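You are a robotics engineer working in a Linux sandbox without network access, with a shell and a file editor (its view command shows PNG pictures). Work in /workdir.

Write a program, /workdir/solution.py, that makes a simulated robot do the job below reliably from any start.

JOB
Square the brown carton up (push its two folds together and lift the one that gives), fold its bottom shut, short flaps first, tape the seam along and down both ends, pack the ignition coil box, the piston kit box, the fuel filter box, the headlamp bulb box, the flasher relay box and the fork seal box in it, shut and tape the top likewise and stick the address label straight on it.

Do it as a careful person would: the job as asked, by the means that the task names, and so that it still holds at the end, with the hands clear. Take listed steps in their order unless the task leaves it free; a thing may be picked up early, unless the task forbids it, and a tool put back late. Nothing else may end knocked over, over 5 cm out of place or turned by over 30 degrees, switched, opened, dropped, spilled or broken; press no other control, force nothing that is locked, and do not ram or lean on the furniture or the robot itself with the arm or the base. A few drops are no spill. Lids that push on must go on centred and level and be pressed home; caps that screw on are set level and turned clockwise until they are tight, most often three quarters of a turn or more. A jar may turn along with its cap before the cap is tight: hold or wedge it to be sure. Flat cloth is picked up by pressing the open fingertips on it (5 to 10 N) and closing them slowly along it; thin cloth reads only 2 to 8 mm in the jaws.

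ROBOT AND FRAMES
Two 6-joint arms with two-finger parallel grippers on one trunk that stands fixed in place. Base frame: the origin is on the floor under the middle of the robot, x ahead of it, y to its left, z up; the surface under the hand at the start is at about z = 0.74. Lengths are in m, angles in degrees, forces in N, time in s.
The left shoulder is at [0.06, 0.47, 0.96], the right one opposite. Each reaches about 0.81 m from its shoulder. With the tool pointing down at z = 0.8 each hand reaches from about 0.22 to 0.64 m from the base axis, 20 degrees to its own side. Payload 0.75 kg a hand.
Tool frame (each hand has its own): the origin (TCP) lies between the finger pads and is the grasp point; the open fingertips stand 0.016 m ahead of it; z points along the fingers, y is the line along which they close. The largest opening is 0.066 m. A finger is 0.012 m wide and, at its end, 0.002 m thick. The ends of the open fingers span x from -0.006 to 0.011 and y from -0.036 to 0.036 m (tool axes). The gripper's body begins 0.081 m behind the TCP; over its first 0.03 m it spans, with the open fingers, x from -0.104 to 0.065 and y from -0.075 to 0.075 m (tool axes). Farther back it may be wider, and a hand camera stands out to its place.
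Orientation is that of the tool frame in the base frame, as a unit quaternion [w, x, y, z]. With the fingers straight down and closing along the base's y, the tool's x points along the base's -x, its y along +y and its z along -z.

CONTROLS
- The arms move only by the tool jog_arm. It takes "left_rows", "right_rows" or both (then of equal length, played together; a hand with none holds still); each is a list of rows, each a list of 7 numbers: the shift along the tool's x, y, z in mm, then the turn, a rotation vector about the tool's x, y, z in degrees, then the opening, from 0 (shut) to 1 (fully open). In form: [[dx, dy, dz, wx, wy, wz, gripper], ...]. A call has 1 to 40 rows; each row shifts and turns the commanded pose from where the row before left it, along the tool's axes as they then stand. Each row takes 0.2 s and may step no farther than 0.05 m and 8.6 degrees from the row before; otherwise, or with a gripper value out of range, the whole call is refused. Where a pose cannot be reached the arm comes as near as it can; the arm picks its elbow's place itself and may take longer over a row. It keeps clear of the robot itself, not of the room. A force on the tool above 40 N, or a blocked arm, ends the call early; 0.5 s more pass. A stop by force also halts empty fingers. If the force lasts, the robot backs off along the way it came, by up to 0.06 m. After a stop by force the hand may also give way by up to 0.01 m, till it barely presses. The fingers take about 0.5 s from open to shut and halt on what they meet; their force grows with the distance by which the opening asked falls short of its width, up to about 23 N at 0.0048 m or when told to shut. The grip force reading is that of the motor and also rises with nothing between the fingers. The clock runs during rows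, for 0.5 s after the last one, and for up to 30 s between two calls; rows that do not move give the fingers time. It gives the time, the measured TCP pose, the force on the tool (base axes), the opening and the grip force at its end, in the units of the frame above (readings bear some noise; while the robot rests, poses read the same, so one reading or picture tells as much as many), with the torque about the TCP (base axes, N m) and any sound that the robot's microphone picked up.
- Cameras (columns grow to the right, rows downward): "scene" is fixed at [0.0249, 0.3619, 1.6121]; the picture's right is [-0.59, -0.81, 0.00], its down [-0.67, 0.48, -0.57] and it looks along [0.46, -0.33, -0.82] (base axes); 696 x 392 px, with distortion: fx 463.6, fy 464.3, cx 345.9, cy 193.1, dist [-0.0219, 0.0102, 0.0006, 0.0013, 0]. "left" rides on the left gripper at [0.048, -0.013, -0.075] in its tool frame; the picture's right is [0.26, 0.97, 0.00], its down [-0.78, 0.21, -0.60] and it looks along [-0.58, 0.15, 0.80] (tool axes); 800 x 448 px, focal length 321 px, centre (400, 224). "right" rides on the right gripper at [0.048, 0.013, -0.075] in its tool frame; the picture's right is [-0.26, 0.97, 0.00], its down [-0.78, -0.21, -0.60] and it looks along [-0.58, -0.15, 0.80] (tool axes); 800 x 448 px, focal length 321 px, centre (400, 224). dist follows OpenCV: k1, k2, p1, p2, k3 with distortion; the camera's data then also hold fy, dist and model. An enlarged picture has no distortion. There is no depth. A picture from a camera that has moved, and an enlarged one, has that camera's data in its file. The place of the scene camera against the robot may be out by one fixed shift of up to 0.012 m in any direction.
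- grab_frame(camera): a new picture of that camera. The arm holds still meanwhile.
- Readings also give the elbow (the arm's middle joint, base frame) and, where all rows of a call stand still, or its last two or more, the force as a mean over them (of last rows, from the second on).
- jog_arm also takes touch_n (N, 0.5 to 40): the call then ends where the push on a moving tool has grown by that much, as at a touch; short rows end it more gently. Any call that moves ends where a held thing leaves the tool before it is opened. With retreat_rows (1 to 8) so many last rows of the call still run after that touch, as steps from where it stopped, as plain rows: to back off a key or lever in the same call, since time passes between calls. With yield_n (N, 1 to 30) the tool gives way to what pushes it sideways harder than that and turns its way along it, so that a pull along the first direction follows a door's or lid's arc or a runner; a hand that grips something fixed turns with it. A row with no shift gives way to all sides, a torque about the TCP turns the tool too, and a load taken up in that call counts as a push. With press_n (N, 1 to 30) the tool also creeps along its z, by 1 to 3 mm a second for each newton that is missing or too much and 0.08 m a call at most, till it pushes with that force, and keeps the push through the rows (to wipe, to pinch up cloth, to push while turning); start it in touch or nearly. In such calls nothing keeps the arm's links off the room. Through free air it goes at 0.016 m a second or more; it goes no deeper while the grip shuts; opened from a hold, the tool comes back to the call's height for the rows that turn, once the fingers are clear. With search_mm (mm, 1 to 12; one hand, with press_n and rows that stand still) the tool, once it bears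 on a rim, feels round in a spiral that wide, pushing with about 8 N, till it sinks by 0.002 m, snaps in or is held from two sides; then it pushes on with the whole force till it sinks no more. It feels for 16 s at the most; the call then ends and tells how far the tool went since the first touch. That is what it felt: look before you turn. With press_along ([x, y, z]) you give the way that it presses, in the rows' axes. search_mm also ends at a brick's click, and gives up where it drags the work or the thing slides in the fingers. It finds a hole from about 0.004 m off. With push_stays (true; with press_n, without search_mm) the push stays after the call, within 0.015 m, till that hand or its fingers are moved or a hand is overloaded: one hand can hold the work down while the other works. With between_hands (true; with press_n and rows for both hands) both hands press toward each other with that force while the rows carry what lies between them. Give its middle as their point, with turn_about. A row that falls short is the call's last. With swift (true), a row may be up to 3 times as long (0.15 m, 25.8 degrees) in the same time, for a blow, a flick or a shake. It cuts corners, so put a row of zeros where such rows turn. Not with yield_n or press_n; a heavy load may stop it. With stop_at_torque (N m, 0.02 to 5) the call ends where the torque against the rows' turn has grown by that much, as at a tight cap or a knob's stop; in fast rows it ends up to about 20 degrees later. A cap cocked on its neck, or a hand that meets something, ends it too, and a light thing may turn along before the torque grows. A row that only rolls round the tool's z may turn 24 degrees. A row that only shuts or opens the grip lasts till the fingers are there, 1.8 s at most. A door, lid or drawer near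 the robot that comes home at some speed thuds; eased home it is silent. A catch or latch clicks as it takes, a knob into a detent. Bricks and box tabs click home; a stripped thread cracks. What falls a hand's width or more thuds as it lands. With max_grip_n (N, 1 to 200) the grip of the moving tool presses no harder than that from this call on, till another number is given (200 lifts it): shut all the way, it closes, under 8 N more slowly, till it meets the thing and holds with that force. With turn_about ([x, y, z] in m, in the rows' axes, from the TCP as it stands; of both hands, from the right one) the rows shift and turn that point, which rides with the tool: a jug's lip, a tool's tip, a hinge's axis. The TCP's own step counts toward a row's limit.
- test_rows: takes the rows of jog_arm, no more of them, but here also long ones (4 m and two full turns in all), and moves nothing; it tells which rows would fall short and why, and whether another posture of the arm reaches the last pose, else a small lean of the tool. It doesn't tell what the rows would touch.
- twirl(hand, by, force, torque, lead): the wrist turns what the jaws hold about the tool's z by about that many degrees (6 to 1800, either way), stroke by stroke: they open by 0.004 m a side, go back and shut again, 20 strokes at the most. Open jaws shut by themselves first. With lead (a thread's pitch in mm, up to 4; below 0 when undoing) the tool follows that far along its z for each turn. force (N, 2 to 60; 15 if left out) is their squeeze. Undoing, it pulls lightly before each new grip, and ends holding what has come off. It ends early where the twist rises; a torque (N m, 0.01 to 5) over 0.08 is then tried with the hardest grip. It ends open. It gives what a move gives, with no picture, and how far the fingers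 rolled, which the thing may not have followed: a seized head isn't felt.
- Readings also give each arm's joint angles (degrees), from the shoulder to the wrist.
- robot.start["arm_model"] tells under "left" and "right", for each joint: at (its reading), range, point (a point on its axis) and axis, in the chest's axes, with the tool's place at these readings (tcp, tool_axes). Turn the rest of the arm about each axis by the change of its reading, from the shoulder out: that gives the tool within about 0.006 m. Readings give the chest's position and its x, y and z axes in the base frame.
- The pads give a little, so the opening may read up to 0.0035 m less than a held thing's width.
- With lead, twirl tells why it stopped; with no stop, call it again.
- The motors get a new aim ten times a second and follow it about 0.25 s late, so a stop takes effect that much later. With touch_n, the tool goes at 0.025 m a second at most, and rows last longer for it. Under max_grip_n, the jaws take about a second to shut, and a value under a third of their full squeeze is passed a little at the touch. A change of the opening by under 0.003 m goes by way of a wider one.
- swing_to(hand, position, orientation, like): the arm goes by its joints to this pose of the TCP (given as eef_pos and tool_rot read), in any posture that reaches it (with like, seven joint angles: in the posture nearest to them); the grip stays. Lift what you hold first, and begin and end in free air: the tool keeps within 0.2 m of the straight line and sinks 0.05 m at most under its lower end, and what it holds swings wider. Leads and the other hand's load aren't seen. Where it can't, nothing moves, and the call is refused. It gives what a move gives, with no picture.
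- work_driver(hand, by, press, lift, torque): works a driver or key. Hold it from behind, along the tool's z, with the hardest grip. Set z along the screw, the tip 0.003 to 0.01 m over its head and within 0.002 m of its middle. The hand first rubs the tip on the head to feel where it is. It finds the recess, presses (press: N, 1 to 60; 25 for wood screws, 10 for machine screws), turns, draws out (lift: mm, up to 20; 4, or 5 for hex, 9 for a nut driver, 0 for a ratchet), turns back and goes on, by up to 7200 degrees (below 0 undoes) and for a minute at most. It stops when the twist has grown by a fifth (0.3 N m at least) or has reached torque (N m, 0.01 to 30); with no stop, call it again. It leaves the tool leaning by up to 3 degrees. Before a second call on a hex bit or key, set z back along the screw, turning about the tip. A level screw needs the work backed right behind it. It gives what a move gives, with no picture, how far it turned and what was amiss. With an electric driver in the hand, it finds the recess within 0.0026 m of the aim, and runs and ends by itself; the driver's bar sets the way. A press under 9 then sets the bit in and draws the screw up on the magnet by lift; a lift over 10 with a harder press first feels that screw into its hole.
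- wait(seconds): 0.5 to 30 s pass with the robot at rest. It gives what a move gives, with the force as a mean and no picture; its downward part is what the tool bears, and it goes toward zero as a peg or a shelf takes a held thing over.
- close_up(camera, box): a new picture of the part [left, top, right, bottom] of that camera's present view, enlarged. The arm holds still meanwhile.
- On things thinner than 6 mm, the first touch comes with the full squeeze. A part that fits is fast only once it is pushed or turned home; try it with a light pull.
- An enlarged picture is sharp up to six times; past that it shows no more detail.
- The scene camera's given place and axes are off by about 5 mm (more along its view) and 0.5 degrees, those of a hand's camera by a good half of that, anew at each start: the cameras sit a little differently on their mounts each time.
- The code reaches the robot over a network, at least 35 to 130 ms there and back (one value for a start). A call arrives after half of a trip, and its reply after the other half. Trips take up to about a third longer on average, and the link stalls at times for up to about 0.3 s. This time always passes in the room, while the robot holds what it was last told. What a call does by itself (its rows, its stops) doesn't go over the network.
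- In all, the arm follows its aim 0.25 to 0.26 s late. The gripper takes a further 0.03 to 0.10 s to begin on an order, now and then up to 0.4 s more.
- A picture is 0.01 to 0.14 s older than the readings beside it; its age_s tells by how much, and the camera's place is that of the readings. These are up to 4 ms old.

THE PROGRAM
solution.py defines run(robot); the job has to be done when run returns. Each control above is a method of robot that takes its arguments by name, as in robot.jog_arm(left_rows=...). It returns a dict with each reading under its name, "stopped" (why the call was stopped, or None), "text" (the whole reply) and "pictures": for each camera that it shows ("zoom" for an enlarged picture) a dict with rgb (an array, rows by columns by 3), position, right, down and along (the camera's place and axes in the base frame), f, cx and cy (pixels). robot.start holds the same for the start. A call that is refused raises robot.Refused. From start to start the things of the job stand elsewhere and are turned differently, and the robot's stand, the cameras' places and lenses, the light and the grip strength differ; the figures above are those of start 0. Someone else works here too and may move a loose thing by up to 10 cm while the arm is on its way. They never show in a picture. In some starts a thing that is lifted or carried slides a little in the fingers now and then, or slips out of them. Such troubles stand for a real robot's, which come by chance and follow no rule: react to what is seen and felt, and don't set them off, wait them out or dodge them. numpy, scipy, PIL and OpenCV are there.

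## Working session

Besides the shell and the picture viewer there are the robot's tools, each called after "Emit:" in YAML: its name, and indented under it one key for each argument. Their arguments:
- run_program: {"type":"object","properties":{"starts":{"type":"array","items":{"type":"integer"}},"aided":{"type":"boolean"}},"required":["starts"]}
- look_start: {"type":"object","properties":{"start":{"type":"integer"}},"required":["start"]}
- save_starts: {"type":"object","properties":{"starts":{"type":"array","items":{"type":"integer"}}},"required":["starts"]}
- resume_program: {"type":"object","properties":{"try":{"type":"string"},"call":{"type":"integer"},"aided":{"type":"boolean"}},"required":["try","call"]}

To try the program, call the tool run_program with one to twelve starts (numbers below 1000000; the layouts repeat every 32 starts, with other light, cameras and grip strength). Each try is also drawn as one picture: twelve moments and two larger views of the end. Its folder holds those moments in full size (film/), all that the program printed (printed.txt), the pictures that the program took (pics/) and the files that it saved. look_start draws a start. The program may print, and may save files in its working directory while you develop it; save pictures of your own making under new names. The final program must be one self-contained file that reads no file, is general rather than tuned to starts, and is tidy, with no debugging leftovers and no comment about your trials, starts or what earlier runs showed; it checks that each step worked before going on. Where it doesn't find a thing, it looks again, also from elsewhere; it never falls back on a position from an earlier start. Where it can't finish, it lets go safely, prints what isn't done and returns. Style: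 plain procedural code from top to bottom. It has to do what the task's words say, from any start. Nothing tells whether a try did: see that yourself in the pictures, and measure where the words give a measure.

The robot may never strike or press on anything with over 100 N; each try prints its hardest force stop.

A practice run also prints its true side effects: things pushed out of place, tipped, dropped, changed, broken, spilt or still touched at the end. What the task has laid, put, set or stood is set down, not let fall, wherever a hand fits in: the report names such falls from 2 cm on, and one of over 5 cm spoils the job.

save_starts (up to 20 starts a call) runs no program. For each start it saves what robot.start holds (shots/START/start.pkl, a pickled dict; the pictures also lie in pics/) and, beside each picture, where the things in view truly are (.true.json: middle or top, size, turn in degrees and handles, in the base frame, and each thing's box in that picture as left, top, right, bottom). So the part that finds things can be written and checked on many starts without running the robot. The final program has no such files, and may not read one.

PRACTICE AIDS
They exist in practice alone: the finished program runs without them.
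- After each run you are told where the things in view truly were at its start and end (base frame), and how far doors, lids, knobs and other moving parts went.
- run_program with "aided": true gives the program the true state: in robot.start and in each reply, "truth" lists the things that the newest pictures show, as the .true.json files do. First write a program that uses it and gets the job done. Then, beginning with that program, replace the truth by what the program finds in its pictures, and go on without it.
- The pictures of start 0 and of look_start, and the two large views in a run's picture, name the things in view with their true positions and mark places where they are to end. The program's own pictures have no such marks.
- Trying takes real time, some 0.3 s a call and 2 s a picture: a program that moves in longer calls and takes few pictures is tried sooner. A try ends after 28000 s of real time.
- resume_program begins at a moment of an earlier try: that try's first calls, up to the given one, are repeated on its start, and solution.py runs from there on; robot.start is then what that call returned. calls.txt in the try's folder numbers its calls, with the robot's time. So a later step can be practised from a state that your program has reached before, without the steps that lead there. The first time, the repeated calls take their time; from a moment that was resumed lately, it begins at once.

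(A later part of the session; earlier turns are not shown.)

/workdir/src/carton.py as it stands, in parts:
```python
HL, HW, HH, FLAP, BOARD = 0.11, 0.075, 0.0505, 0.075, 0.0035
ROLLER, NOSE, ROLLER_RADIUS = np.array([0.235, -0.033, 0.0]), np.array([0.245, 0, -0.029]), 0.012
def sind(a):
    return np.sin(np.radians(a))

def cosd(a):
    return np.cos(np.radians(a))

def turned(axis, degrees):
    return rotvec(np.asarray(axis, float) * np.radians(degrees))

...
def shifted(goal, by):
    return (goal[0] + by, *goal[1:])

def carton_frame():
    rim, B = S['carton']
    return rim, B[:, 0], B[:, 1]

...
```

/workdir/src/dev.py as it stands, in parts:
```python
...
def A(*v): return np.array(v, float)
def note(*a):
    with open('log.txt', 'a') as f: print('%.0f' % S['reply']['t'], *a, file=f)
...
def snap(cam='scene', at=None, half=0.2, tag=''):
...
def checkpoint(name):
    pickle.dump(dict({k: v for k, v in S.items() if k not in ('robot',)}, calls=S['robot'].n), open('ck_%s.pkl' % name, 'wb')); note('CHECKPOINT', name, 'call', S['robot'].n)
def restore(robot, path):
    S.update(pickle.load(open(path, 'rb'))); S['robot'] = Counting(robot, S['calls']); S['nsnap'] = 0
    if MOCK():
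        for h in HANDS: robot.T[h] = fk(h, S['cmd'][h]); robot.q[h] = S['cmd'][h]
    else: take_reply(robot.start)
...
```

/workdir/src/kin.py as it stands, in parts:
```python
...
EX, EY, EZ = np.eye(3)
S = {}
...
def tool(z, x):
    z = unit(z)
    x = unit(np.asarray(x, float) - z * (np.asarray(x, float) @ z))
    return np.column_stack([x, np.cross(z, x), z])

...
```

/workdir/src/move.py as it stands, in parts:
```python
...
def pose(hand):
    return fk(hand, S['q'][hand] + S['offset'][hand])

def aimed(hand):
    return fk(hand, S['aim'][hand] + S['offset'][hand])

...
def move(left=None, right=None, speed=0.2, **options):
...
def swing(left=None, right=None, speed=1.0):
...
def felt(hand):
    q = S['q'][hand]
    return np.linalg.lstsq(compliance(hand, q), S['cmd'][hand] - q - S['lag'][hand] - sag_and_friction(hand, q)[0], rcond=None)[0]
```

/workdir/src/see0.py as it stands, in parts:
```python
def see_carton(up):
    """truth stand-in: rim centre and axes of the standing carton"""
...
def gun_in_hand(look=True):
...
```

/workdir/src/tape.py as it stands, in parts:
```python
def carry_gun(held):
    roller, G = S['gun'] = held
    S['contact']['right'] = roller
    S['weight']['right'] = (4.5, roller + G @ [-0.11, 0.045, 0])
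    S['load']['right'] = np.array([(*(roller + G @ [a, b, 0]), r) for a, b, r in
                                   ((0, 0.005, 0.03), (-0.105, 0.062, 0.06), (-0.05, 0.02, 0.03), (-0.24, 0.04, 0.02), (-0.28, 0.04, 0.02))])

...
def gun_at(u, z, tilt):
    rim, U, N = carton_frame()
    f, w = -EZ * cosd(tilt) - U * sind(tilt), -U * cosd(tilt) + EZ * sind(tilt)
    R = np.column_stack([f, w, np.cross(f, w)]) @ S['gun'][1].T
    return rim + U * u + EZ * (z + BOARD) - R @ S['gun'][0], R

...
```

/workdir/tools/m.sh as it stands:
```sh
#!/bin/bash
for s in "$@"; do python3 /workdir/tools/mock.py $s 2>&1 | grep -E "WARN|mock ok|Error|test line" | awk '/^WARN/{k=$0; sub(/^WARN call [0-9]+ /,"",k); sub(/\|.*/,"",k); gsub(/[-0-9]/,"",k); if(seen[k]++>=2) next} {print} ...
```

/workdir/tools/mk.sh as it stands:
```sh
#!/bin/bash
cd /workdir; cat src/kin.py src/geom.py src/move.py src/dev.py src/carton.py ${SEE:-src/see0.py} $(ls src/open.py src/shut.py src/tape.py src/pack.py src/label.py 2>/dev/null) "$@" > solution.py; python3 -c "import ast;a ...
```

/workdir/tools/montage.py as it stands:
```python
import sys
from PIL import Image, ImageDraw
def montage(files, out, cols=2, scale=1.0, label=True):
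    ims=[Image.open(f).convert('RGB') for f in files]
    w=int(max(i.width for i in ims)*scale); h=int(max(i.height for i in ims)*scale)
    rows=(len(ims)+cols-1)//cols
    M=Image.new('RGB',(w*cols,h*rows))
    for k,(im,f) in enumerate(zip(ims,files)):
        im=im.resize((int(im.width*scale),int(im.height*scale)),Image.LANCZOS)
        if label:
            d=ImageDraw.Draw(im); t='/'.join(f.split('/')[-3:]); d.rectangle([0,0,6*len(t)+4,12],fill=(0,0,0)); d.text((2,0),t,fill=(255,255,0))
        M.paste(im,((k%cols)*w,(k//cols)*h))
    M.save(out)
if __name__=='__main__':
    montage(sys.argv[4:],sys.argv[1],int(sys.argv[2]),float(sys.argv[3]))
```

```bash
cd /workdir; cd runs/063_start3; cut -c1-90 log.txt
```

```text
621 u-100 z15 t0 true [ 2 -1 -3] rigid [ 1 -3 -2] felt [0.1 3.4 2.6] hh[-12  -1 -39] incl 
621 force 1
622 u-100 z12 t0 true [ 1 -2 -2] rigid [ 1 -2 -1] felt [0.  2.  0.4] hh[-12   0 -39] incl 
622 force 2
623 u-100 z12 t0 true [ 2 -1 -2] rigid [ 1 -3 -1] felt [-0.   2.5 -0.5] hh[-12  -1 -39] in
623 force 3
624 u-100 z12 t0 true [ 1 -2 -2] rigid [ 1 -3 -1] felt [-0.   2.6 -1.5] hh[-12   0 -40] in
624 force 4
625 u-100 z12 t0 true [ 1 -2 -2] rigid [ 1 -3 -1] felt [ 0.1  2.8 -2.1] hh[-12   0 -40] in
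625 force 5
626 u-100 z12 t0 true [ 1 -2 -2] rigid [ 1 -3 -1] felt [ 0.1  3.  -3.1] hh[-12   0 -40] in
626 force 7
626 u-100 z12 t0 true [ 2 -1 -2] rigid [ 1 -2 -1] felt [-0.1  2.  -5.8] hh[-12  -1 -39] in
627 u-90 z12 t0 true [-7  0 -1] rigid [-7  0 -1] felt [ 0.6  0.  -6.4] hh[-13   0 -40] inc
628 u-90 z27 t0 true [ 0 -3  0] rigid [-1 -3  0] felt [-0.   0.8  1.2] hh[-13  -1 -40] inc
631 u-40 z24 t0 true [ 1 -3 -5] rigid [ 0 -2 -4] felt [-0.3  3.   5.1] hh[-12  -1 -40] inc
631 SOUND heard: snap, rip
632 u-40 z12 t0 true [ 2  0 -1] rigid [ 0  1 -1] felt [ 0.1 -0.7 -5.6] hh[-12  -1 -40] inc
633 u-45 z12 t0 true [ 2  3 -1] rigid [ 1  1 -1] felt [-0.1 -0.4 -6.2] hh[-13  -1 -40] inc
634 u-50 z12 t0 true [ 5  0 -2] rigid [ 5  1 -1] felt [-0.8 -2.8 -8.9] hh[-12   0 -40] inc
634 u-55 z12 t0 true [ 6  0 -1] rigid [ 6  1 -1] felt [-0.9 -2.5 -9.1] hh[-12  -1 -39] inc
634 SOUND heard: rip
635 u-60 z12 t0 true [ 7  1 -1] rigid [ 6  0 -1] felt [-1.1 -1.3 -8. ] hh[-12  -1 -40] inc
636 u-65 z12 t0 true [ 5  1 -1] rigid [ 4  0 -1] felt [-0.9 -1.8 -8.6] hh[-12  -1 -40] inc
637 u-70 z12 t0 true [ 5  1 -1] rigid [ 5  1 -1] felt [-0.8 -2.1 -8.5] hh[-12  -1 -40] inc
637 SOUND heard: rip
638 u-75 z12 t0 true [ 7  2 -1] rigid [ 4  0 -2] felt [-0.9 -2.  -8.6] hh[-13  -1 -40] inc
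638 u-80 z12 t0 true [ 7  2 -1] rigid [ 5  0 -1] felt [-0.8 -1.1 -7.7] hh[-13  -1 -40] inc
639 u-85 z12 t0 true [ 9  1 -2] rigid [ 7  0 -2] felt [-1.  -1.  -7.6] hh[-11  -1 -40] inc
639 SOUND heard: rip
642 u-30 z12 t0 true [-3  6 -2] rigid [-7  2 -3] felt [ 0.6 -0.3 -5.2] hh[-13  -2 -40] inc
643 u-30 z22 t0 true [ 4  3 -1] rigid [-1  0 -3] felt [-0.1  0.4  1.6] hh[-13  -2 -40] inc
644 u-30 z32 t0 true [ 4  1 -1] rigid [-1 -1 -2] felt [-0.   0.4  1.9] hh[-13  -3 -40] inc
645 u-30 z42 t0 true [ 5  2 -3] rigid [-1  0 -4] felt [-0.1  0.9  3.2] hh[-13  -2 -40] inc
646 u-30 z52 t0 true [ 3  4 -4] rigid [-1 -1 -5] felt [-0.1  3.2  5.7] hh[-13  -2 -40] inc
647 u-30 z62 t0 true [ 5  2 -4] rigid [-1 -1 -5] felt [-0.   3.6  5.5] hh[-13  -2 -40] inc
648 u-30 z72 t0 true [ 3  1 -3] rigid [-1 -2 -4] felt [0.1 4.6 6.1] hh[-13  -2 -40] incl 4
649 u-30 z92 t0 true [6 2 0] rigid [ 0 -2 -1] felt [-0.   2.8  2.9] hh[-13  -2 -40] incl 4
652 u-10 z15 t0 true [ 3  6 -4] rigid [-1  1 -5] felt [-0.1  4.3  6.1] hh[-13  -2 -39] inc
652 SOUND heard: rip
653 u-10 z12 t0 true [ 6  5 -1] rigid [-1  0 -2] felt [-0.   2.9 -3.5] hh[-13  -2 -40] inc
654 u0 z12 t0 true [-1  5 -1] rigid [-7  0 -2] felt [ 0.5  2.4 -4.6] hh[-13  -2 -40] incl 
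654 SOUND heard: snap
658 u-30 z112 t0 true [5 4 0] rigid [ 0  0 -1] felt [0.1 1.9 1.6] hh[-13  -2 -40] incl 48 
```

```bash
cd /workdir/runs; ls 062_start3 063_start3 | tr '\n' ' '; grep -n "snap\|rip" 063_start3/calls.txt | head -3; python3 ../tools/montage.py ../view/a.png 3 0.65 063_start3/*end.jpg 063_start3/s013*.jpg 063_start3/s027*.jpg 062_start3/s011*.jpg 062_start3/s012*.jpg 062_start3/s019*.jpg
```

```text
062_start3: calls.txt film film.png log.txt pics printed.txt s001_.jpg s002_.jpg s003_.jpg s004_.jpg s005_.jpg s006_.jpg s007_.jpg s008_.jpg s009_.jpg s010_.jpg s011_.jpg s012_.jpg s013_.jpg s014_.jpg s015_.jpg s016_.jpg s017_.jpg s018_.jpg s019_.jpg solution.py  063_start3: calls.txt film film.png log.txt pics printed.txt s001_.jpg s002_.jpg s003_.jpg s004_.jpg s005_.jpg s006_.jpg s007_.jpg s008_.jpg s009_.jpg s010_.jpg s011_.jpg s012_.jpg s013_.jpg s014_.jpg s015_.jpg s016_.jpg s017_.jpg s018_.jpg s019_.jpg s020_.jpg s021_.jpg s022_.jpg s023_.jpg s024_.jpg s025_.jpg s026_.jpg s027_.jpg s028_.jpg s029_.jpg s030_.jpg s031_.jpg s032_.jpg s033_.jpg s034_.jpg s035_end.jpg solution.py 
```

View /workdir/view/a.png

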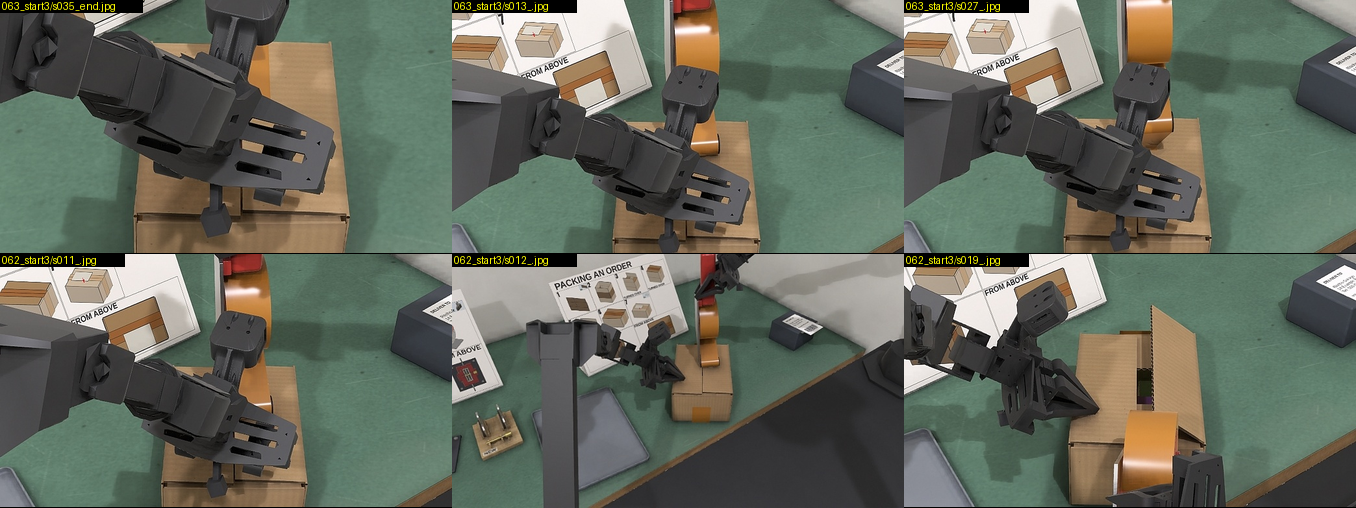

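```bash
cd /workdir/runs; cut -c1-110 058_start3/log.txt | head -52; python3 -c "
import cv2
a=cv2.imread('063_start3/s035_end.jpg'); print(a.shape); cv2.imwrite('../view/a.png', cv2.resize(a[30:250,250:500],None,fx=3,fy=3,interpolation=cv2.INTER_CUBIC))"
```

```text
211 u-146 z-50 t-25 true [ 0 -3 -1] rigid [ 0 -3  0] felt [ 0.2  0.4 -0.6] hh[-12  -1 -33] incl 42 pry -1 ([0.
212 u-126 z-50 t-25 true [-1 -1 -5] rigid [ 1 -2 -3] felt [1.3 1.4 0.1] hh[-12   0 -33] incl 42 pry -1 ([0.431
213 u-126 z-50 t-25 true [-1 -2 -9] rigid [ 8 -3 -1] felt [5.1 1.5 0.4] hh[-12   2 -32] incl 42 pry 2 ([0.431,
213 SOUND heard: rip, rip
216 u-126 z0 t-25 true [ 0 -2 -6] rigid [12 -3  4] felt [4.3 0.6 0.7] hh[-12   2 -33] incl 42 pry 3 ([0.431, 0
216 u-126 z2 t-25 true [ 3 -4 -1] rigid [10 -5  5] felt [ 0.  -0.5 -1.1] hh[-12   1 -33] incl 42 pry 1 ([0.431
217 u-120 z10 t-25 true [ 2 -3 -1] rigid [ 8 -5  4] felt [ 0.7 -1.7 -2. ] hh[-12   1 -33] incl 42 pry 1 ([0.43
219 u-108 z12 t-22 true [18 -6 -1] rigid [20 -7  3] felt [-0.6 -0.1 -0.8] hh[-11   0 -32] incl 42 pry -0 ([0.4
220 u-98 z12 t-20 true [14 -4 -1] rigid [16 -6  2] felt [-0.1  0.7 -2. ] hh[-12   0 -33] incl 42 pry -0 ([0.43
220 SOUND heard: rip
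222 u-84 z12 t-15 true [7 0 0] rigid [ 6 -1  1] felt [ 0.6 -0.1 -6.9] hh[-12   0 -33] incl 42 pry -1 ([0.431, 
222 SOUND heard: rip, rip, rip
227 u-5 z12 t0 true [ 1  2 -1] rigid [ 1 -1  0] felt [ 0.8  0.9 -5.9] hh[-12   0 -34] incl 43 pry -1 ([0.431, 
231 CHECKPOINT aside-1 call 139
231 SOUND heard: rip, rip, rip
236 u50 z12 t20 true [-3  2 -2] rigid [-4 -2 -1] felt [ 0.9  0.2 -5.3] hh[-12   0 -34] incl 42 pry -1 ([0.433,
236 SOUND heard: rip, rip, rip
240 u94 z12 t40 true [-3  2 -2] rigid [ 0  1 -4] felt [ 0.6  0.3 -5.1] hh[-12   1 -35] incl 42 pry 0 ([0.433, 
243 u108 z12 t50 true [ 1  2 -3] rigid [ 2  0 -5] felt [ 0.4  0.  -5.5] hh[-12   1 -36] incl 42 pry -0 ([0.433
244 u112 z12 t52 true [ 1  3 -2] rigid [ 2  0 -4] felt [-0.   0.5 -0.9] hh[-13   0 -35] incl 42 pry -0 ([0.433
245 u122 z8 t55 true [-1  1  2] rigid [ 0 -1  0] felt [-0.3  1.5 -0.4] hh[-13   0 -35] incl 42 pry -0 ([0.433,
247 u126 z-3 t57 true [0 2 2] rigid [-1 -1  1] felt [-0.2  1.5 -0.4] hh[-13  -1 -35] incl 43 pry -1 ([0.433, 0
248 u126 z-11 t58 true [-1  2 -1] rigid [ 0 -2 -3] felt [-0.1  0.8 -1. ] hh[-12   0 -35] incl 42 pry -1 ([0.43
248 SOUND heard: rip
248 u126 z-12 t58 true [ 1  4 -8] rigid [-7 -4 -1] felt [-5.2  2.7 -0.9] hh[-13  -2 -35] incl 44 pry -4 ([0.43
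248 SOUND heard: rip
250 u126 z-50 t58 true [ 1  8 -3] rigid [-10  -2   7] felt [-4.8  1.9 -0.7] hh[-14  -4 -35] incl 44 pry -6 ([0
250 CHECKPOINT leg-1 call 157
252 u126 z-50 t52 true [ 3 12 -7] rigid [-15  -4   6] felt [-4.   1.5 -1.1] hh[-14  -3 -34] incl 46 pry -7 ([0
252 SOUND heard: snap
253 u126 z-50 t46 true [ 2 12 -6] rigid [-17  -4   6] felt [-4.2  2.3 -1.3] hh[-14  -4 -34] incl 46 pry -7 ([0
254 u126 z-50 t40 true [ 4 11 -5] rigid [-16  -4   5] felt [-4.5  1.6 -2. ] hh[-14  -4 -33] incl 46 pry -7 ([0
256 u140 z-50 t40 true [15  8 -6] rigid [-3 -4  3] felt [-0.6  1.8 -1.8] hh[-13  -4 -34] incl 45 pry -7 ([0.43
257 u160 z-50 t40 true [15  9 -5] rigid [-2 -4  3] felt [ 0.   0.7 -1. ] hh[-13  -3 -34] incl 45 pry -6 ([0.43
259 stopped stopped in row 5 (right hand): the force on the tool passed its limit at 40 N (the readings are fr
(390, 696, 3)
```

View /workdir/view/a.png

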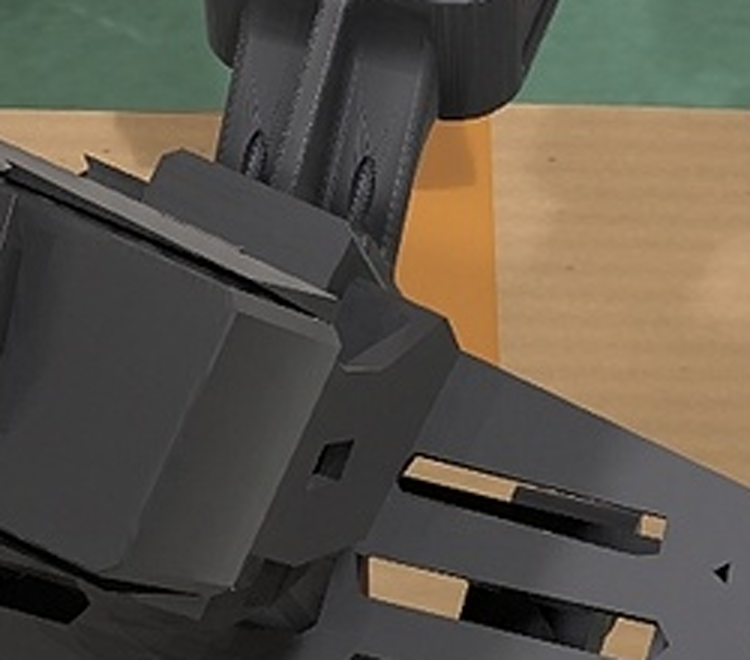

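```bash
cd /workdir; cat > exp/e38.py <<'E'
def go(u, z, tilt, along=0.0, down=0.0, speed=0.03, n=0.0, bank=0.0, look=False):
    rim, U, N = carton_frame(); B = S['carton'][1]
    f, w = -EZ * cosd(tilt) - U * sind(tilt), -U * cosd(tilt) + EZ * sind(tilt)
    R = turned(w, bank) @ np.column_stack([f, w, np.cross(f, w)]) @ S['gun'][1].T
    p = rim + B @ [u, n, z + BOARD]
    move(right=(p - R @ S['gun'][0], R), speed=speed, push={'right': U * along - EZ * down})
    snap(at=rim + B @ [u * 0.5, 0, 0.06], half=0.17); r, G = gun_in_hand(False); q, R = pose('right')
    note('  u%.0f n%.0f z%.0f t%d b%d' % (u * 1e3, n * 1e3, z * 1e3, tilt, bank), 'true', ((q + R @ r - rim - EZ * BOARD) @ B * 1e3).round().astype(int), 'bank %.1f' % np.degrees((R @ G)[:, 0] @ N), 'rigid', ((q + R @ S['gun'][0] - p) @ B * 1e3).round().astype(int), 'felt', (felt('right') @ B).round(1), S['inhand'])
    if look: carry_gun((r, G))
def run(robot):
    restore(robot, '/workdir/runs/061_start3/ck_gun.pkl')
    see_carton(1)
    end, r, leg, wall, press = HL + BOARD, ROLLER_RADIUS, 0.05, 5.5, 7
    x = end + r
    swing(right=[gun_at(-end - 0.045, 0.01, -12), gun_at(0, 0, 0), gun_at(end, 0, 55)], speed=0.7)
    carry_gun(gun_in_hand())
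    go(-x - 0.025, -0.04, -25, speed=0.1)
    go(-x - 0.004, -0.038, -25)
    go(-x, -0.028, -25, wall, speed=0.01)
    go(-x, 0.004, -25, wall)
    go(-x, 0.012, -25, 0, speed=0.01, look=True)
    go(-x + 0.002, 0.016, -22)
    go(-end + 0.010, 0.016, -15)
    go(-end + 0.012, r, -15, 0, press, speed=0.005, look=True)
    go(-end + 0.02, r, -12, 0, press)
    go(-0.06, r, 0, 1, press, look=True)
    checkpoint('half')
    swing_left = shifted(aimed('left'), EZ * 0.06); move(left=swing_left); swing(left=(A(0.4, 0.25, 0.98), tool(-EZ, -EX)))
    u = -0.06
    for n, bank in ((0.012, 0), (0, 3), (0, -3), (-0.012, 0), (0, 6)):
        note('TEST', n, bank)
        go(u, r + 0.006, 0, n=n, bank=bank); go(u, r, 0, 0, press, n=n, bank=bank, speed=0.008); u += 0.032
        go(u, r, 0, 1, press, n=n, bank=bank, look=True)
    go(u - 0.02, r + 0.05, 0, n=0.05); snap(at=carton_frame()[0], half=0.12, tag='end')
E
tools/mk.sh exp/e38.py; tools/m.sh 3 | grep -v 'q5\|test line'
```

```text
mock ok, t=55
```

Emit:
resume_program:
  try: "061_start3"
  call: 355
  aided: true

```text
start 3: the program ran to its end; ended at 668 s after 58 calls; force stops 0; side effects: post gun is still touched; picture: runs/064_start3/film.png
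truly, at the start (base frame, m): brown carton middle [0.426, 0.034, 0.742], turned -91.0 degrees; ignition coil box middle [0.537, 0.35, 0.764], turned -94.0 degrees; brown carton inside top [0.382, 0.035, 0.818], turned -91.0 degrees; piston kit box middle [0.353, 0.382, 0.765], turned -92.0 degrees; fuel filter box middle [0.444, 0.37, 0.762], turned -99.0 degrees; headlamp bulb box middle [0.433, 0.26, 0.763], turned -93.0 degrees; flasher relay box middle [0.526, 0.241, 0.763], turned -100.0 degrees; fork seal box middle [0.342, 0.276, 0.756], turned -98.0 degrees; address label middle [0.415, -0.481, 0.815], turned -84.0 degrees; brown carton back bottom flap middle [0.334, -0.113, 0.751], turned to 0.0 degrees (shut 90.0, open 0.0); brown carton right bottom flap middle [0.337, -0.149, 0.744], turned to -0.0 degrees (shut 90.0, open 0.0); brown carton front bottom flap middle [0.338, 0.036, 0.742], turned to 0.0 degrees (shut 90.0, open 0.0); brown carton left bottom flap middle [0.342, 0.071, 0.748], turned to 0.0 degrees (shut 90.0, open 0.0); brown carton back wall middle [0.423, -0.116, 0.751], turned to 178.0 degrees (shut 90.0, open 0.0); order tray middle [0.438, 0.315, 0.746], turned -96.0 degrees; new pad pin middle [0.537, 0.508, 0.766], turned 35.0 degrees
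truly, at the end (base frame, m): brown carton middle [0.44, 0.033, 0.792], turned -38.0 degrees; fuel filter box middle [0.424, -0.101, 0.765], turned -126.0 degrees; fork seal box middle [0.38, -0.047, 0.795], turned -129.0 degrees; address label middle [0.415, -0.481, 0.815], turned -84.0 degrees; red tape gun middle [0.342, -0.053, 1.044], turned -104.0 degrees; brown carton back top flap middle [0.37, -0.068, 0.866], turned to 53.2 degrees (shut 90.0, open 0.0); brown carton front top flap middle [0.422, 0.009, 0.866], turned to 53.0 degrees (shut 90.0, open 0.0); order tray middle [0.438, 0.315, 0.746], turned -96.0 degrees; brown carton left top flap middle [0.338, 0.017, 0.84], turned to 88.8 degrees (shut 90.0, open 0.0); brown carton right top flap middle [0.453, -0.076, 0.84], turned to 88.8 degrees (shut 90.0, open 0.0); brown carton left wall middle [0.307, 0.039, 0.792], turned to 87.4 degrees (shut 90.0, open 0.0); brown carton back wall middle [0.351, -0.092, 0.792], turned to 92.6 degrees (shut 90.0, open 0.0); brown carton right wall middle [0.484, -0.098, 0.792], turned to 87.4 degrees (shut 90.0, open 0.0); new pad pin middle [0.537, 0.508, 0.766], turned 35.0 degrees; brown carton right bottom flap middle [0.453, -0.076, 0.745], turned to 89.7 degrees (shut 90.0, open 0.0); pad holder middle [0.575, 0.51, 0.753], turned -90.0 degrees
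truly, parts that move: brown carton back bottom flap turns from 90 (shut) to 0 (open) degrees: 0 at the start, 0 to 0 on the way, 0 at the end; brown carton right bottom flap turns from 90 (shut) to 0 (open) degrees: -0 at the start, -0 to 89.7 on the way, 89.7 at the end; brown carton front bottom flap turns from 90 (shut) to 0 (open) degrees: 0 at the start, 0 to 0 on the way, 0 at the end; brown carton left bottom flap turns from 90 (shut) to 0 (open) degrees: 0 at the start, 0 to 0 on the way, 0 at the end; brown carton back wall turns from 90 (shut) to 0 (open) degrees: 178 at the start, 92.6 to 178 on the way, 92.6 at the end; brown carton left top flap turns from 90 (shut) to 0 (open) degrees: 90 at the start, 88.8 to 90 on the way, 88.8 at the end; brown carton left wall turns from 90 (shut) to 0 (open) degrees: 87.4 at the start, 87.4 to 87.4 on the way, 87.4 at the end; brown carton front top flap turns from 90 (shut) to 0 (open) degrees: 90.3 at the start, 53 to 90.3 on the way, 53 at the end
```

```bash
cd /workdir; cd runs/064_start3; cut -c5-140 log.txt; python3 ../../tools/montage.py ../../view/a.png 1 1 *end.jpg
```

```text
  u-150 n0 z-40 t-25 b0 true [-150    2  -42] bank 0.4 rigid [ 0  0 -2] felt [0.2 0.7 0.2] hh[-12  -2 -39] incl 47 pry -1
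  u-130 n0 z-38 t-25 b0 true [-128    0  -46] bank 0.3 rigid [ 3 -1 -6] felt [-0.2  1.8  1.1] hh[-12  -1 -39] incl 47 pry -0
  u-126 n0 z-28 t-25 b0 true [-124    2  -41] bank 0.9 rigid [11  1 -5] felt [4.6 1.2 1.6] hh[-11   1 -39] incl 47 pry 3
SOUND heard: rip
  u-126 n0 z4 t-25 b0 true [-125    0   -7] bank 0.7 rigid [11 -2 -3] felt [4.4 1.9 2.4] hh[-12   1 -39] incl 47 pry 3
  u-126 n0 z12 t-25 b0 true [-128    1    1] bank 0.8 rigid [ 7  0 -3] felt [-1.  -0.1  0.2] hh[-11   0 -39] incl 47 pry 2
  u-124 n0 z16 t-22 b0 true [-121    1   10] bank 0.7 rigid [ 3  0 -6] felt [-0.3  0.6  0.2] hh[-11   1 -39] incl 47 pry 3
  u-104 n0 z16 t-15 b0 true [-99   0  12] bank 0.2 rigid [ 4  0 -5] felt [-0.2  1.3  0.6] hh[-12   0 -39] incl 47 pry 2
  u-102 n0 z12 t-15 b0 true [-97   7  10] bank 1.4 rigid [-1  3 -5] felt [ 0.3  1.  -6. ] hh[-12   0 -38] incl 48 pry 1
  u-94 n0 z12 t-12 b0 true [-92   9  11] bank 2.2 rigid [-6  3 -5] felt [ 0.1 -0.5 -5.7] hh[-13  -2 -38] incl 50 pry -2
  u-60 n0 z12 t0 b0 true [-45   8  10] bank 1.9 rigid [ 5  2 -4] felt [ 0.6  2.3 -2.8] hh[-13  -2 -38] incl 49 pry -2
CHECKPOINT half call 378
TEST 0.012 0
  u-60 n12 z18 t0 b0 true [-49  12  22] bank 0.6 rigid [ 9 -5  3] felt [-0.6  2.8 -1. ] hh[-14  -2 -38] incl 51 pry -3
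  u-60 n12 z12 t0 b0 true [-50  14  15] bank 0.2 rigid [8 0 3] felt [-0.8  0.3 -8.4] hh[-13  -3 -38] incl 50 pry -3
  u-28 n12 z12 t0 b0 true [-27  14  11] bank 0.1 rigid [-2  1 -2] felt [ 1.1  1.  -4.6] hh[-12  -2 -39] incl 49 pry -3
TEST 0 3
  u-28 n0 z18 t0 b3 true [-24  13  22] bank 1.6 rigid [ 0 -4  3] felt [-0.1  1.5 -0.4] hh[-16  -3 -36] incl 55 pry -4
  u-28 n0 z12 t0 b3 true [-25  15  15] bank 1.3 rigid [ 1 -1  3] felt [ 0.5  1.4 -6.5] hh[-15  -3 -37] incl 54 pry -4
SOUND heard: snap
  u4 n0 z12 t0 b3 true [ 5 20 13] bank 2.6 rigid [-1  2 -1] felt [ 1.1 -0.2 -6.4] hh[-16  -3 -37] incl 55 pry -4
TEST 0 -3
  u4 n0 z18 t0 b-3 true [ 7 15 24] bank 7.9 rigid [ 3 -3  4] felt [-0.1 -1.1 -3.3] hh[-19  -2 -34] incl 60 pry -3
  u4 n0 z12 t0 b-3 true [ 6 17 13] bank 8.2 rigid [ 3 -1 -2] felt [-0.6  2.5 -4.1] hh[-20  -3 -35] incl 60 pry -3
  u36 n0 z12 t0 b-3 true [33 17 12] bank 8.0 rigid [-3  1 -3] felt [ 1.2  1.2 -4.2] hh[-19  -2 -35] incl 59 pry -3
TEST -0.012 0
  u36 n-12 z18 t0 b0 true [34 14 25] bank 7.9 rigid [ 2 -3  3] felt [ 0.3  1.8 -0. ] hh[-24  -1 -31] incl 68 pry -2
  u36 n-12 z12 t0 b0 true [35 16 19] bank 8.2 rigid [0 0 3] felt [ 0.1 -0.6 -9.8] hh[-24  -2 -30] incl 68 pry -3
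  u68 n-12 z12 t0 b0 true [64 18 14] bank 9.0 rigid [-1  2 -2] felt [ 1.4 -1.1 -6.3] hh[-24  -2 -30] incl 68 pry -2
TEST 0 6
  u68 n0 z18 t0 b6 true [73 15 23] bank -1.9 rigid [ 5 -2  3] felt [-0.9  1.9 -1. ] hh[-27  -1 -28] incl 73 pry -2
  u68 n0 z12 t0 b6 true [70 17 12] bank -1.2 rigid [4 1 0] felt [-1.1  2.5 -5.7] hh[-27  -1 -27] incl 73 pry -2
  u100 n0 z12 t0 b6 true [99 18 11] bank -1.2 rigid [-1  2 -2] felt [ 0.7  2.2 -5.2] hh[-27  -1 -28] incl 73 pry -2
  u80 n50 z62 t0 b0 true [80 53 56] bank 0.9 rigid [ 0  3 -5] felt [-0.9  4.4  5.7] hh[-27  -2 -27] incl 73 pry -2
```

View /workdir/view/a.png

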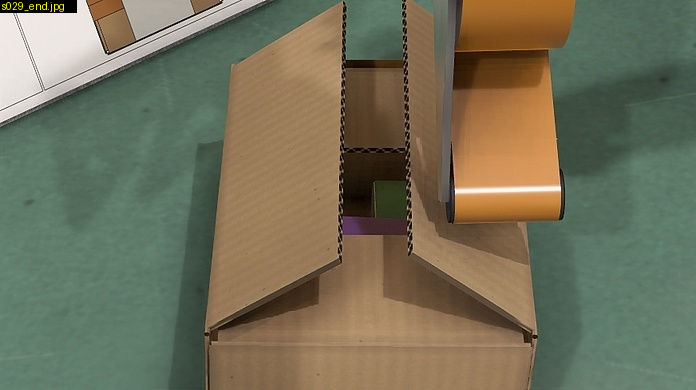

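```bash
cd /workdir; python3 - <<'E'
import pickle, cv2, numpy as np
V=pickle.load(open('runs/027_start5/views.pkl','rb'))
print(type(V), len(V), V[0].keys() if isinstance(V[0],dict) else [type(x) for x in V[0]])
E
ls runs/027_start5 runs/026_start5 | tr '\n' ' '; cat exp/e2[0-2].py | grep -n "views" | head
```

```text
<class 'list'> 2 [<class 'dict'>, <class 'numpy.ndarray'>, <class 'tuple'>, <class 'dict'>]
runs/026_start5: calls.txt film film.png log.txt pics printed.txt s01_.jpg s02_.jpg s03_.jpg s04_.jpg s05_.jpg s06_.jpg s07_.jpg s08_.jpg s09_.jpg s10_.jpg s11_.jpg s12_.jpg s13_.jpg s14_.jpg s15_.jpg s16_.jpg s17_.jpg s18_.jpg s19_.jpg s20_.jpg solution.py views.pkl  runs/027_start5: calls.txt film film.png log.txt pics printed.txt s01_.jpg s02_.jpg s03_.jpg s04_.jpg s05_.jpg s06_.jpg s07_.jpg solution.py views.pkl 
```

```bash
cd /workdir; python3 - <<'E'
import pickle, cv2, numpy as np
ims=[]
for r in ('026','027'):
    V=pickle.load(open('runs/%s_start5/views.pkl'%r,'rb'))
    for v in V:
        pic=v[0]; print(r, pic['rgb'].shape, np.round(pic['position'],3), np.round(pic['along'],2), round(pic['f']), np.round(v[2][0],3), v[3].get('handles'), v[3].get('yaw'), v[3].get('centre'))
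        ims.append(cv2.resize(pic['rgb'][:,:,::-1],(640,358)))
while len(ims)%2: ims.append(ims[0]*0)
cv2.imwrite('view/a.png', np.vstack([np.hstack(ims[i:i+2]) for i in range(0,min(len(ims),6),2)]))
E
```

```text
026 (448, 800, 3) [ 0.38  -0.274  0.939] [ 0.79 -0.24 -0.56] 321 [ 0.449 -0.297  0.888] [[0.319, -0.292, 0.769]] -6.0 [0.414, -0.285, 0.769]
026 (448, 800, 3) [ 0.45  -0.282  0.939] [ 0.79 -0.24 -0.56] 321 [ 0.518 -0.305  0.888] [[0.319, -0.292, 0.769]] -6.0 [0.414, -0.285, 0.769]
026 (448, 800, 3) [ 0.311 -0.266  0.939] [ 0.8  -0.24 -0.55] 321 [ 0.381 -0.288  0.889] [[0.319, -0.292, 0.769]] -6.0 [0.414, -0.285, 0.769]
027 (448, 800, 3) [ 0.443 -0.32   0.908] [ 0.74 -0.24 -0.63] 1251 [ 0.505 -0.343  0.85 ] [[0.319, -0.292, 0.769]] -6.0 [0.414, -0.285, 0.769]
027 (448, 800, 3) [ 0.549 -0.361  0.933] [-0.1   0.16 -0.98] 1151 [ 0.549 -0.346  0.851] [[0.319, -0.292, 0.769]] -6.0 [0.414, -0.285, 0.769]
```

View /workdir/view/a.png

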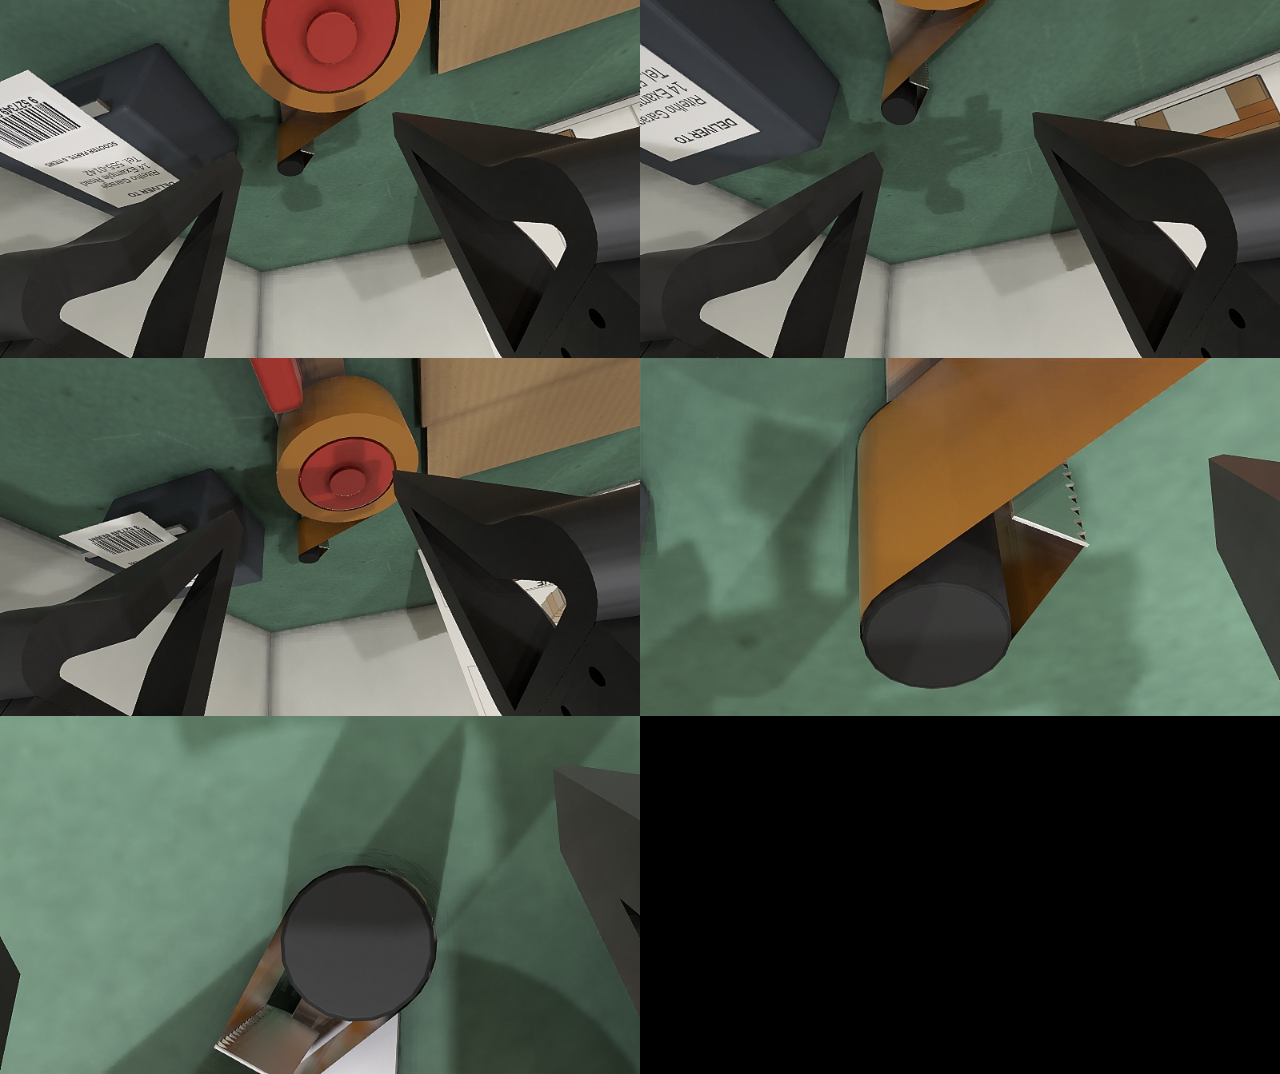

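```bash
cd /workdir; python3 - <<'E'
s=open('exp/e38.py').read()
s=s[:s.index('def run')]
s+='''def run(robot):
    restore(robot, '/workdir/runs/064_start3/ck_half.pkl')
    end, r, leg, wall, press = HL + BOARD, ROLLER_RADIUS, 0.05, 5.5, 7
    go(-0.06, r + 0.008, 0, look=True)
    for n, bank in ((0.008, 0), (-0.003, -2), (-0.003, 0), (-0.003, 2)):
        note('TEST', n, bank)
        go(-0.1, r + 0.008, 0, n=n, bank=bank, look=True); go(-0.1, r + 0.005, 0, n=n, bank=bank); go(-0.1, r, 0, 0, press + 2, n=n, bank=bank, speed=0.008)
        go(-0.065, r, 0, 1, press + 2, n=n, bank=bank)
        go(-0.065, r + 0.008, 0, n=n, bank=bank, look=True)
    go(-0.05, r + 0.12, 0, n=0.1); snap(at=carton_frame()[0], half=0.12, tag='end')
    rim, B = S['carton']
    swing(left=(rim + B @ [0.0, -0.15, 0.12], tool(-EZ, -EX), 1))
    swing(left=(rim + B @ [-0.17, -0.09, 0.03], tool(B @ [-0.3, 0.5, -1], B @ [-0.8, -0.4, 0]), 1)); snap('left', tag='far')
'''
open('exp/e39.py','w').write(s)
E
tools/mk.sh exp/e39.py; tools/m.sh 3 | grep -v 'q5\|test line'
```

```text
Error Trouble('left hand cannot reach [0.489 0.088 0.962]') []
```

```bash
cd /workdir; sed -i '/swing(left=(rim/d' exp/e39.py; tools/mk.sh exp/e39.py; tools/m.sh 3 | grep -v 'q5\|test line'
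```

```text
mock ok, t=34
```

Emit:
resume_program:
  try: "064_start3"
  call: 378
  aided: true

```text
start 3: the program ran to its end; ended at 671 s after 45 calls; force stops 0; side effects: post carton back top is still touched; post carton front top is still touched; post gun is still touched; picture: runs/065_start3/film.png
truly, at the start (base frame, m): brown carton middle [0.426, 0.034, 0.742], turned -91.0 degrees; ignition coil box middle [0.537, 0.35, 0.764], turned -94.0 degrees; brown carton inside top [0.382, 0.035, 0.818], turned -91.0 degrees; piston kit box middle [0.353, 0.382, 0.765], turned -92.0 degrees; fuel filter box middle [0.444, 0.37, 0.762], turned -99.0 degrees; headlamp bulb box middle [0.433, 0.26, 0.763], turned -93.0 degrees; flasher relay box middle [0.526, 0.241, 0.763], turned -100.0 degrees; fork seal box middle [0.342, 0.276, 0.756], turned -98.0 degrees; address label middle [0.415, -0.481, 0.815], turned -84.0 degrees; brown carton back bottom flap middle [0.334, -0.113, 0.751], turned to 0.0 degrees (shut 90.0, open 0.0); brown carton right bottom flap middle [0.337, -0.149, 0.744], turned to -0.0 degrees (shut 90.0, open 0.0); brown carton front bottom flap middle [0.338, 0.036, 0.742], turned to 0.0 degrees (shut 90.0, open 0.0); brown carton left bottom flap middle [0.342, 0.071, 0.748], turned to 0.0 degrees (shut 90.0, open 0.0); brown carton back wall middle [0.423, -0.116, 0.751], turned to 178.0 degrees (shut 90.0, open 0.0); order tray middle [0.438, 0.315, 0.746], turned -96.0 degrees; new pad pin middle [0.537, 0.508, 0.766], turned 35.0 degrees
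truly, at the end (base frame, m): brown carton middle [0.441, 0.032, 0.792], turned -38.0 degrees; fork seal box middle [0.38, -0.048, 0.795], turned -129.0 degrees; address label middle [0.415, -0.481, 0.815], turned -84.0 degrees; brown carton left top flap middle [0.339, 0.016, 0.839], turned to 90.0 degrees (shut 90.0, open 0.0); brown carton left wall middle [0.308, 0.038, 0.792], turned to 87.4 degrees (shut 90.0, open 0.0); brown carton front top flap middle [0.417, 0.002, 0.843], turned to 90.3 degrees (shut 90.0, open 0.0); red tape gun middle [0.417, -0.173, 1.117], turned -94.0 degrees; brown carton back top flap middle [0.375, -0.063, 0.843], turned to 90.3 degrees (shut 90.0, open 0.0); brown carton back wall middle [0.352, -0.093, 0.792], turned to 92.6 degrees (shut 90.0, open 0.0); brown carton right top flap middle [0.454, -0.077, 0.839], turned to 90.0 degrees (shut 90.0, open 0.0); brown carton right wall middle [0.485, -0.099, 0.792], turned to 87.4 degrees (shut 90.0, open 0.0); order tray middle [0.438, 0.315, 0.746], turned -96.0 degrees; carton leaflet middle [0.774, 0.015, 0.873], turned -85.0 degrees
truly, parts that move: brown carton back bottom flap turns from 90 (shut) to 0 (open) degrees: 0 at the start, 0 to 0 on the way, 0 at the end; brown carton right bottom flap turns from 90 (shut) to 0 (open) degrees: -0 at the start, -0 to -0 on the way, -0 at the end; brown carton front bottom flap turns from 90 (shut) to 0 (open) degrees: 0 at the start, 0 to 0 on the way, 0 at the end; brown carton left bottom flap turns from 90 (shut) to 0 (open) degrees: 0 at the start, 0 to 0 on the way, 0 at the end; brown carton back wall turns from 90 (shut) to 0 (open) degrees: 178 at the start, 92.6 to 178 on the way, 92.6 at the end; brown carton left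 top flap turns from 90 (shut) to 0 (open) degrees: 90 at the start, 90 to 90.1 on the way, 90 at the end; brown carton left wall turns from 90 (shut) to 0 (open) degrees: 87.4 at the start, 87.4 to 87.4 on the way, 87.4 at the end; brown carton front top flap turns from 90 (shut) to 0 (open) degrees: 90.3 at the start, 90.3 to 90.3 on the way, 90.3 at the end
```

```bash
cd /workdir; cd runs/065_start3; cut -c5-140 log.txt
```

```text
  u-60 n0 z20 t0 b0 true [-60   1  14] bank 0.5 rigid [ 0  0 -6] felt [-0.1  3.7  6.1] hh[-13  -1 -39] incl 50 pry -2
TEST 0.008 0
  u-100 n8 z20 t0 b0 true [-100    6   18] bank -0.5 rigid [ 0 -1 -2] felt [0.3 2.7 2. ] hh[-13  -2 -38] incl 49 pry -2
  u-100 n8 z17 t0 b0 true [-100    8   16] bank -0.0 rigid [ 1 -1 -1] felt [0.3 2.9 1.6] hh[-13  -2 -38] incl 50 pry -2
  u-100 n8 z12 t0 b0 true [-99  12  10] bank 0.8 rigid [ 0  1 -2] felt [ 0.1  2.1 -6.9] hh[-13  -2 -38] incl 50 pry -2
  u-65 n8 z12 t0 b0 true [-61  13  11] bank 0.9 rigid [ 2  2 -2] felt [ 0.8  1.3 -6.1] hh[-13  -2 -39] incl 50 pry -2
  u-65 n8 z20 t0 b0 true [-62  11  19] bank 0.9 rigid [ 2 -1 -1] felt [-0.1  1.5  2.5] hh[-13  -2 -38] incl 50 pry -2
TEST -0.003 -2
  u-100 n-3 z20 t0 b-2 true [-99  -4  18] bank 1.8 rigid [ 1  0 -2] felt [0.1 1.8 1.7] hh[-13  -2 -39] incl 50 pry -2
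  u-100 n-3 z17 t0 b-2 true [-102   -8   15] bank 1.3 rigid [-1 -4 -1] felt [0.5 3.4 1.7] hh[-12  -1 -38] incl 50 pry -2
SOUND heard: rip
  u-100 n-3 z12 t0 b-2 true [-100   -3   10] bank 2.5 rigid [-2 -3 -2] felt [ 0.3  2.5 -7. ] hh[-13  -2 -38] incl 51 pry -3
SOUND heard: rip
  u-65 n-3 z12 t0 b-2 true [-62   2  10] bank 3.1 rigid [ 2  4 -2] felt [ 0.5 -0.3 -7.3] hh[-13  -2 -38] incl 51 pry -2
  u-65 n-3 z20 t0 b-2 true [-62  -3  20] bank 2.3 rigid [ 2 -1  0] felt [-0.2  1.3  2. ] hh[-14  -2 -39] incl 50 pry -2
TEST -0.003 0
  u-100 n-3 z20 t0 b0 true [-100   -4   14] bank -0.0 rigid [-1  0 -5] felt [0.1 3.2 4.2] hh[-13  -2 -39] incl 50 pry -2
  u-100 n-3 z17 t0 b0 true [-99  -3  14] bank 0.3 rigid [ 0 -2 -3] felt [0.2 4.1 3.4] hh[-13  -2 -39] incl 51 pry -3
SOUND heard: rip
  u-100 n-3 z12 t0 b0 true [-101   -3   10] bank -0.0 rigid [-1  0 -2] felt [ 0.2  2.  -7.3] hh[-13  -2 -39] incl 50 pry -2
SOUND heard: rip
  u-65 n-3 z12 t0 b0 true [-64   2  10] bank 0.9 rigid [-1  3 -2] felt [ 1.2  0.4 -7.1] hh[-13  -2 -38] incl 51 pry -3
  u-65 n-3 z20 t0 b0 true [-65  -2  18] bank 0.5 rigid [ 0 -1 -2] felt [0.  2.4 2.8] hh[-13  -1 -38] incl 51 pry -2
TEST -0.003 2
  u-100 n-3 z20 t0 b2 true [-101   -3   18] bank -1.8 rigid [-2  0 -4] felt [0.4 2.1 2. ] hh[-14  -3 -39] incl 51 pry -3
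  u-100 n-3 z17 t0 b2 true [-100   -4   11] bank -2.2 rigid [-1 -1 -5] felt [0.8 6.2 6. ] hh[-13  -2 -38] incl 51 pry -3
SOUND heard: rip
  u-100 n-3 z12 t0 b2 true [-101   -1   11] bank -1.7 rigid [-1  0  0] felt [ 0.2  0.3 -8.8] hh[-14  -2 -38] incl 51 pry -3
SOUND heard: rip
  u-65 n-3 z12 t0 b2 true [-62   2  11] bank -1.3 rigid [ 0  4 -1] felt [ 0.9 -1.8 -9.7] hh[-14  -2 -39] incl 51 pry -3
  u-65 n-3 z20 t0 b2 true [-64  -2  19] bank -1.7 rigid [2 0 0] felt [0.  1.7 1.7] hh[-14  -2 -38] incl 51 pry -3
SOUND heard: snap
  u-50 n100 z132 t0 b0 true [-53  97 129] bank -0.9 rigid [-2  0 -3] felt [0.5 4.4 4.1] hh[-14  -3 -39] incl 51 pry -3
```

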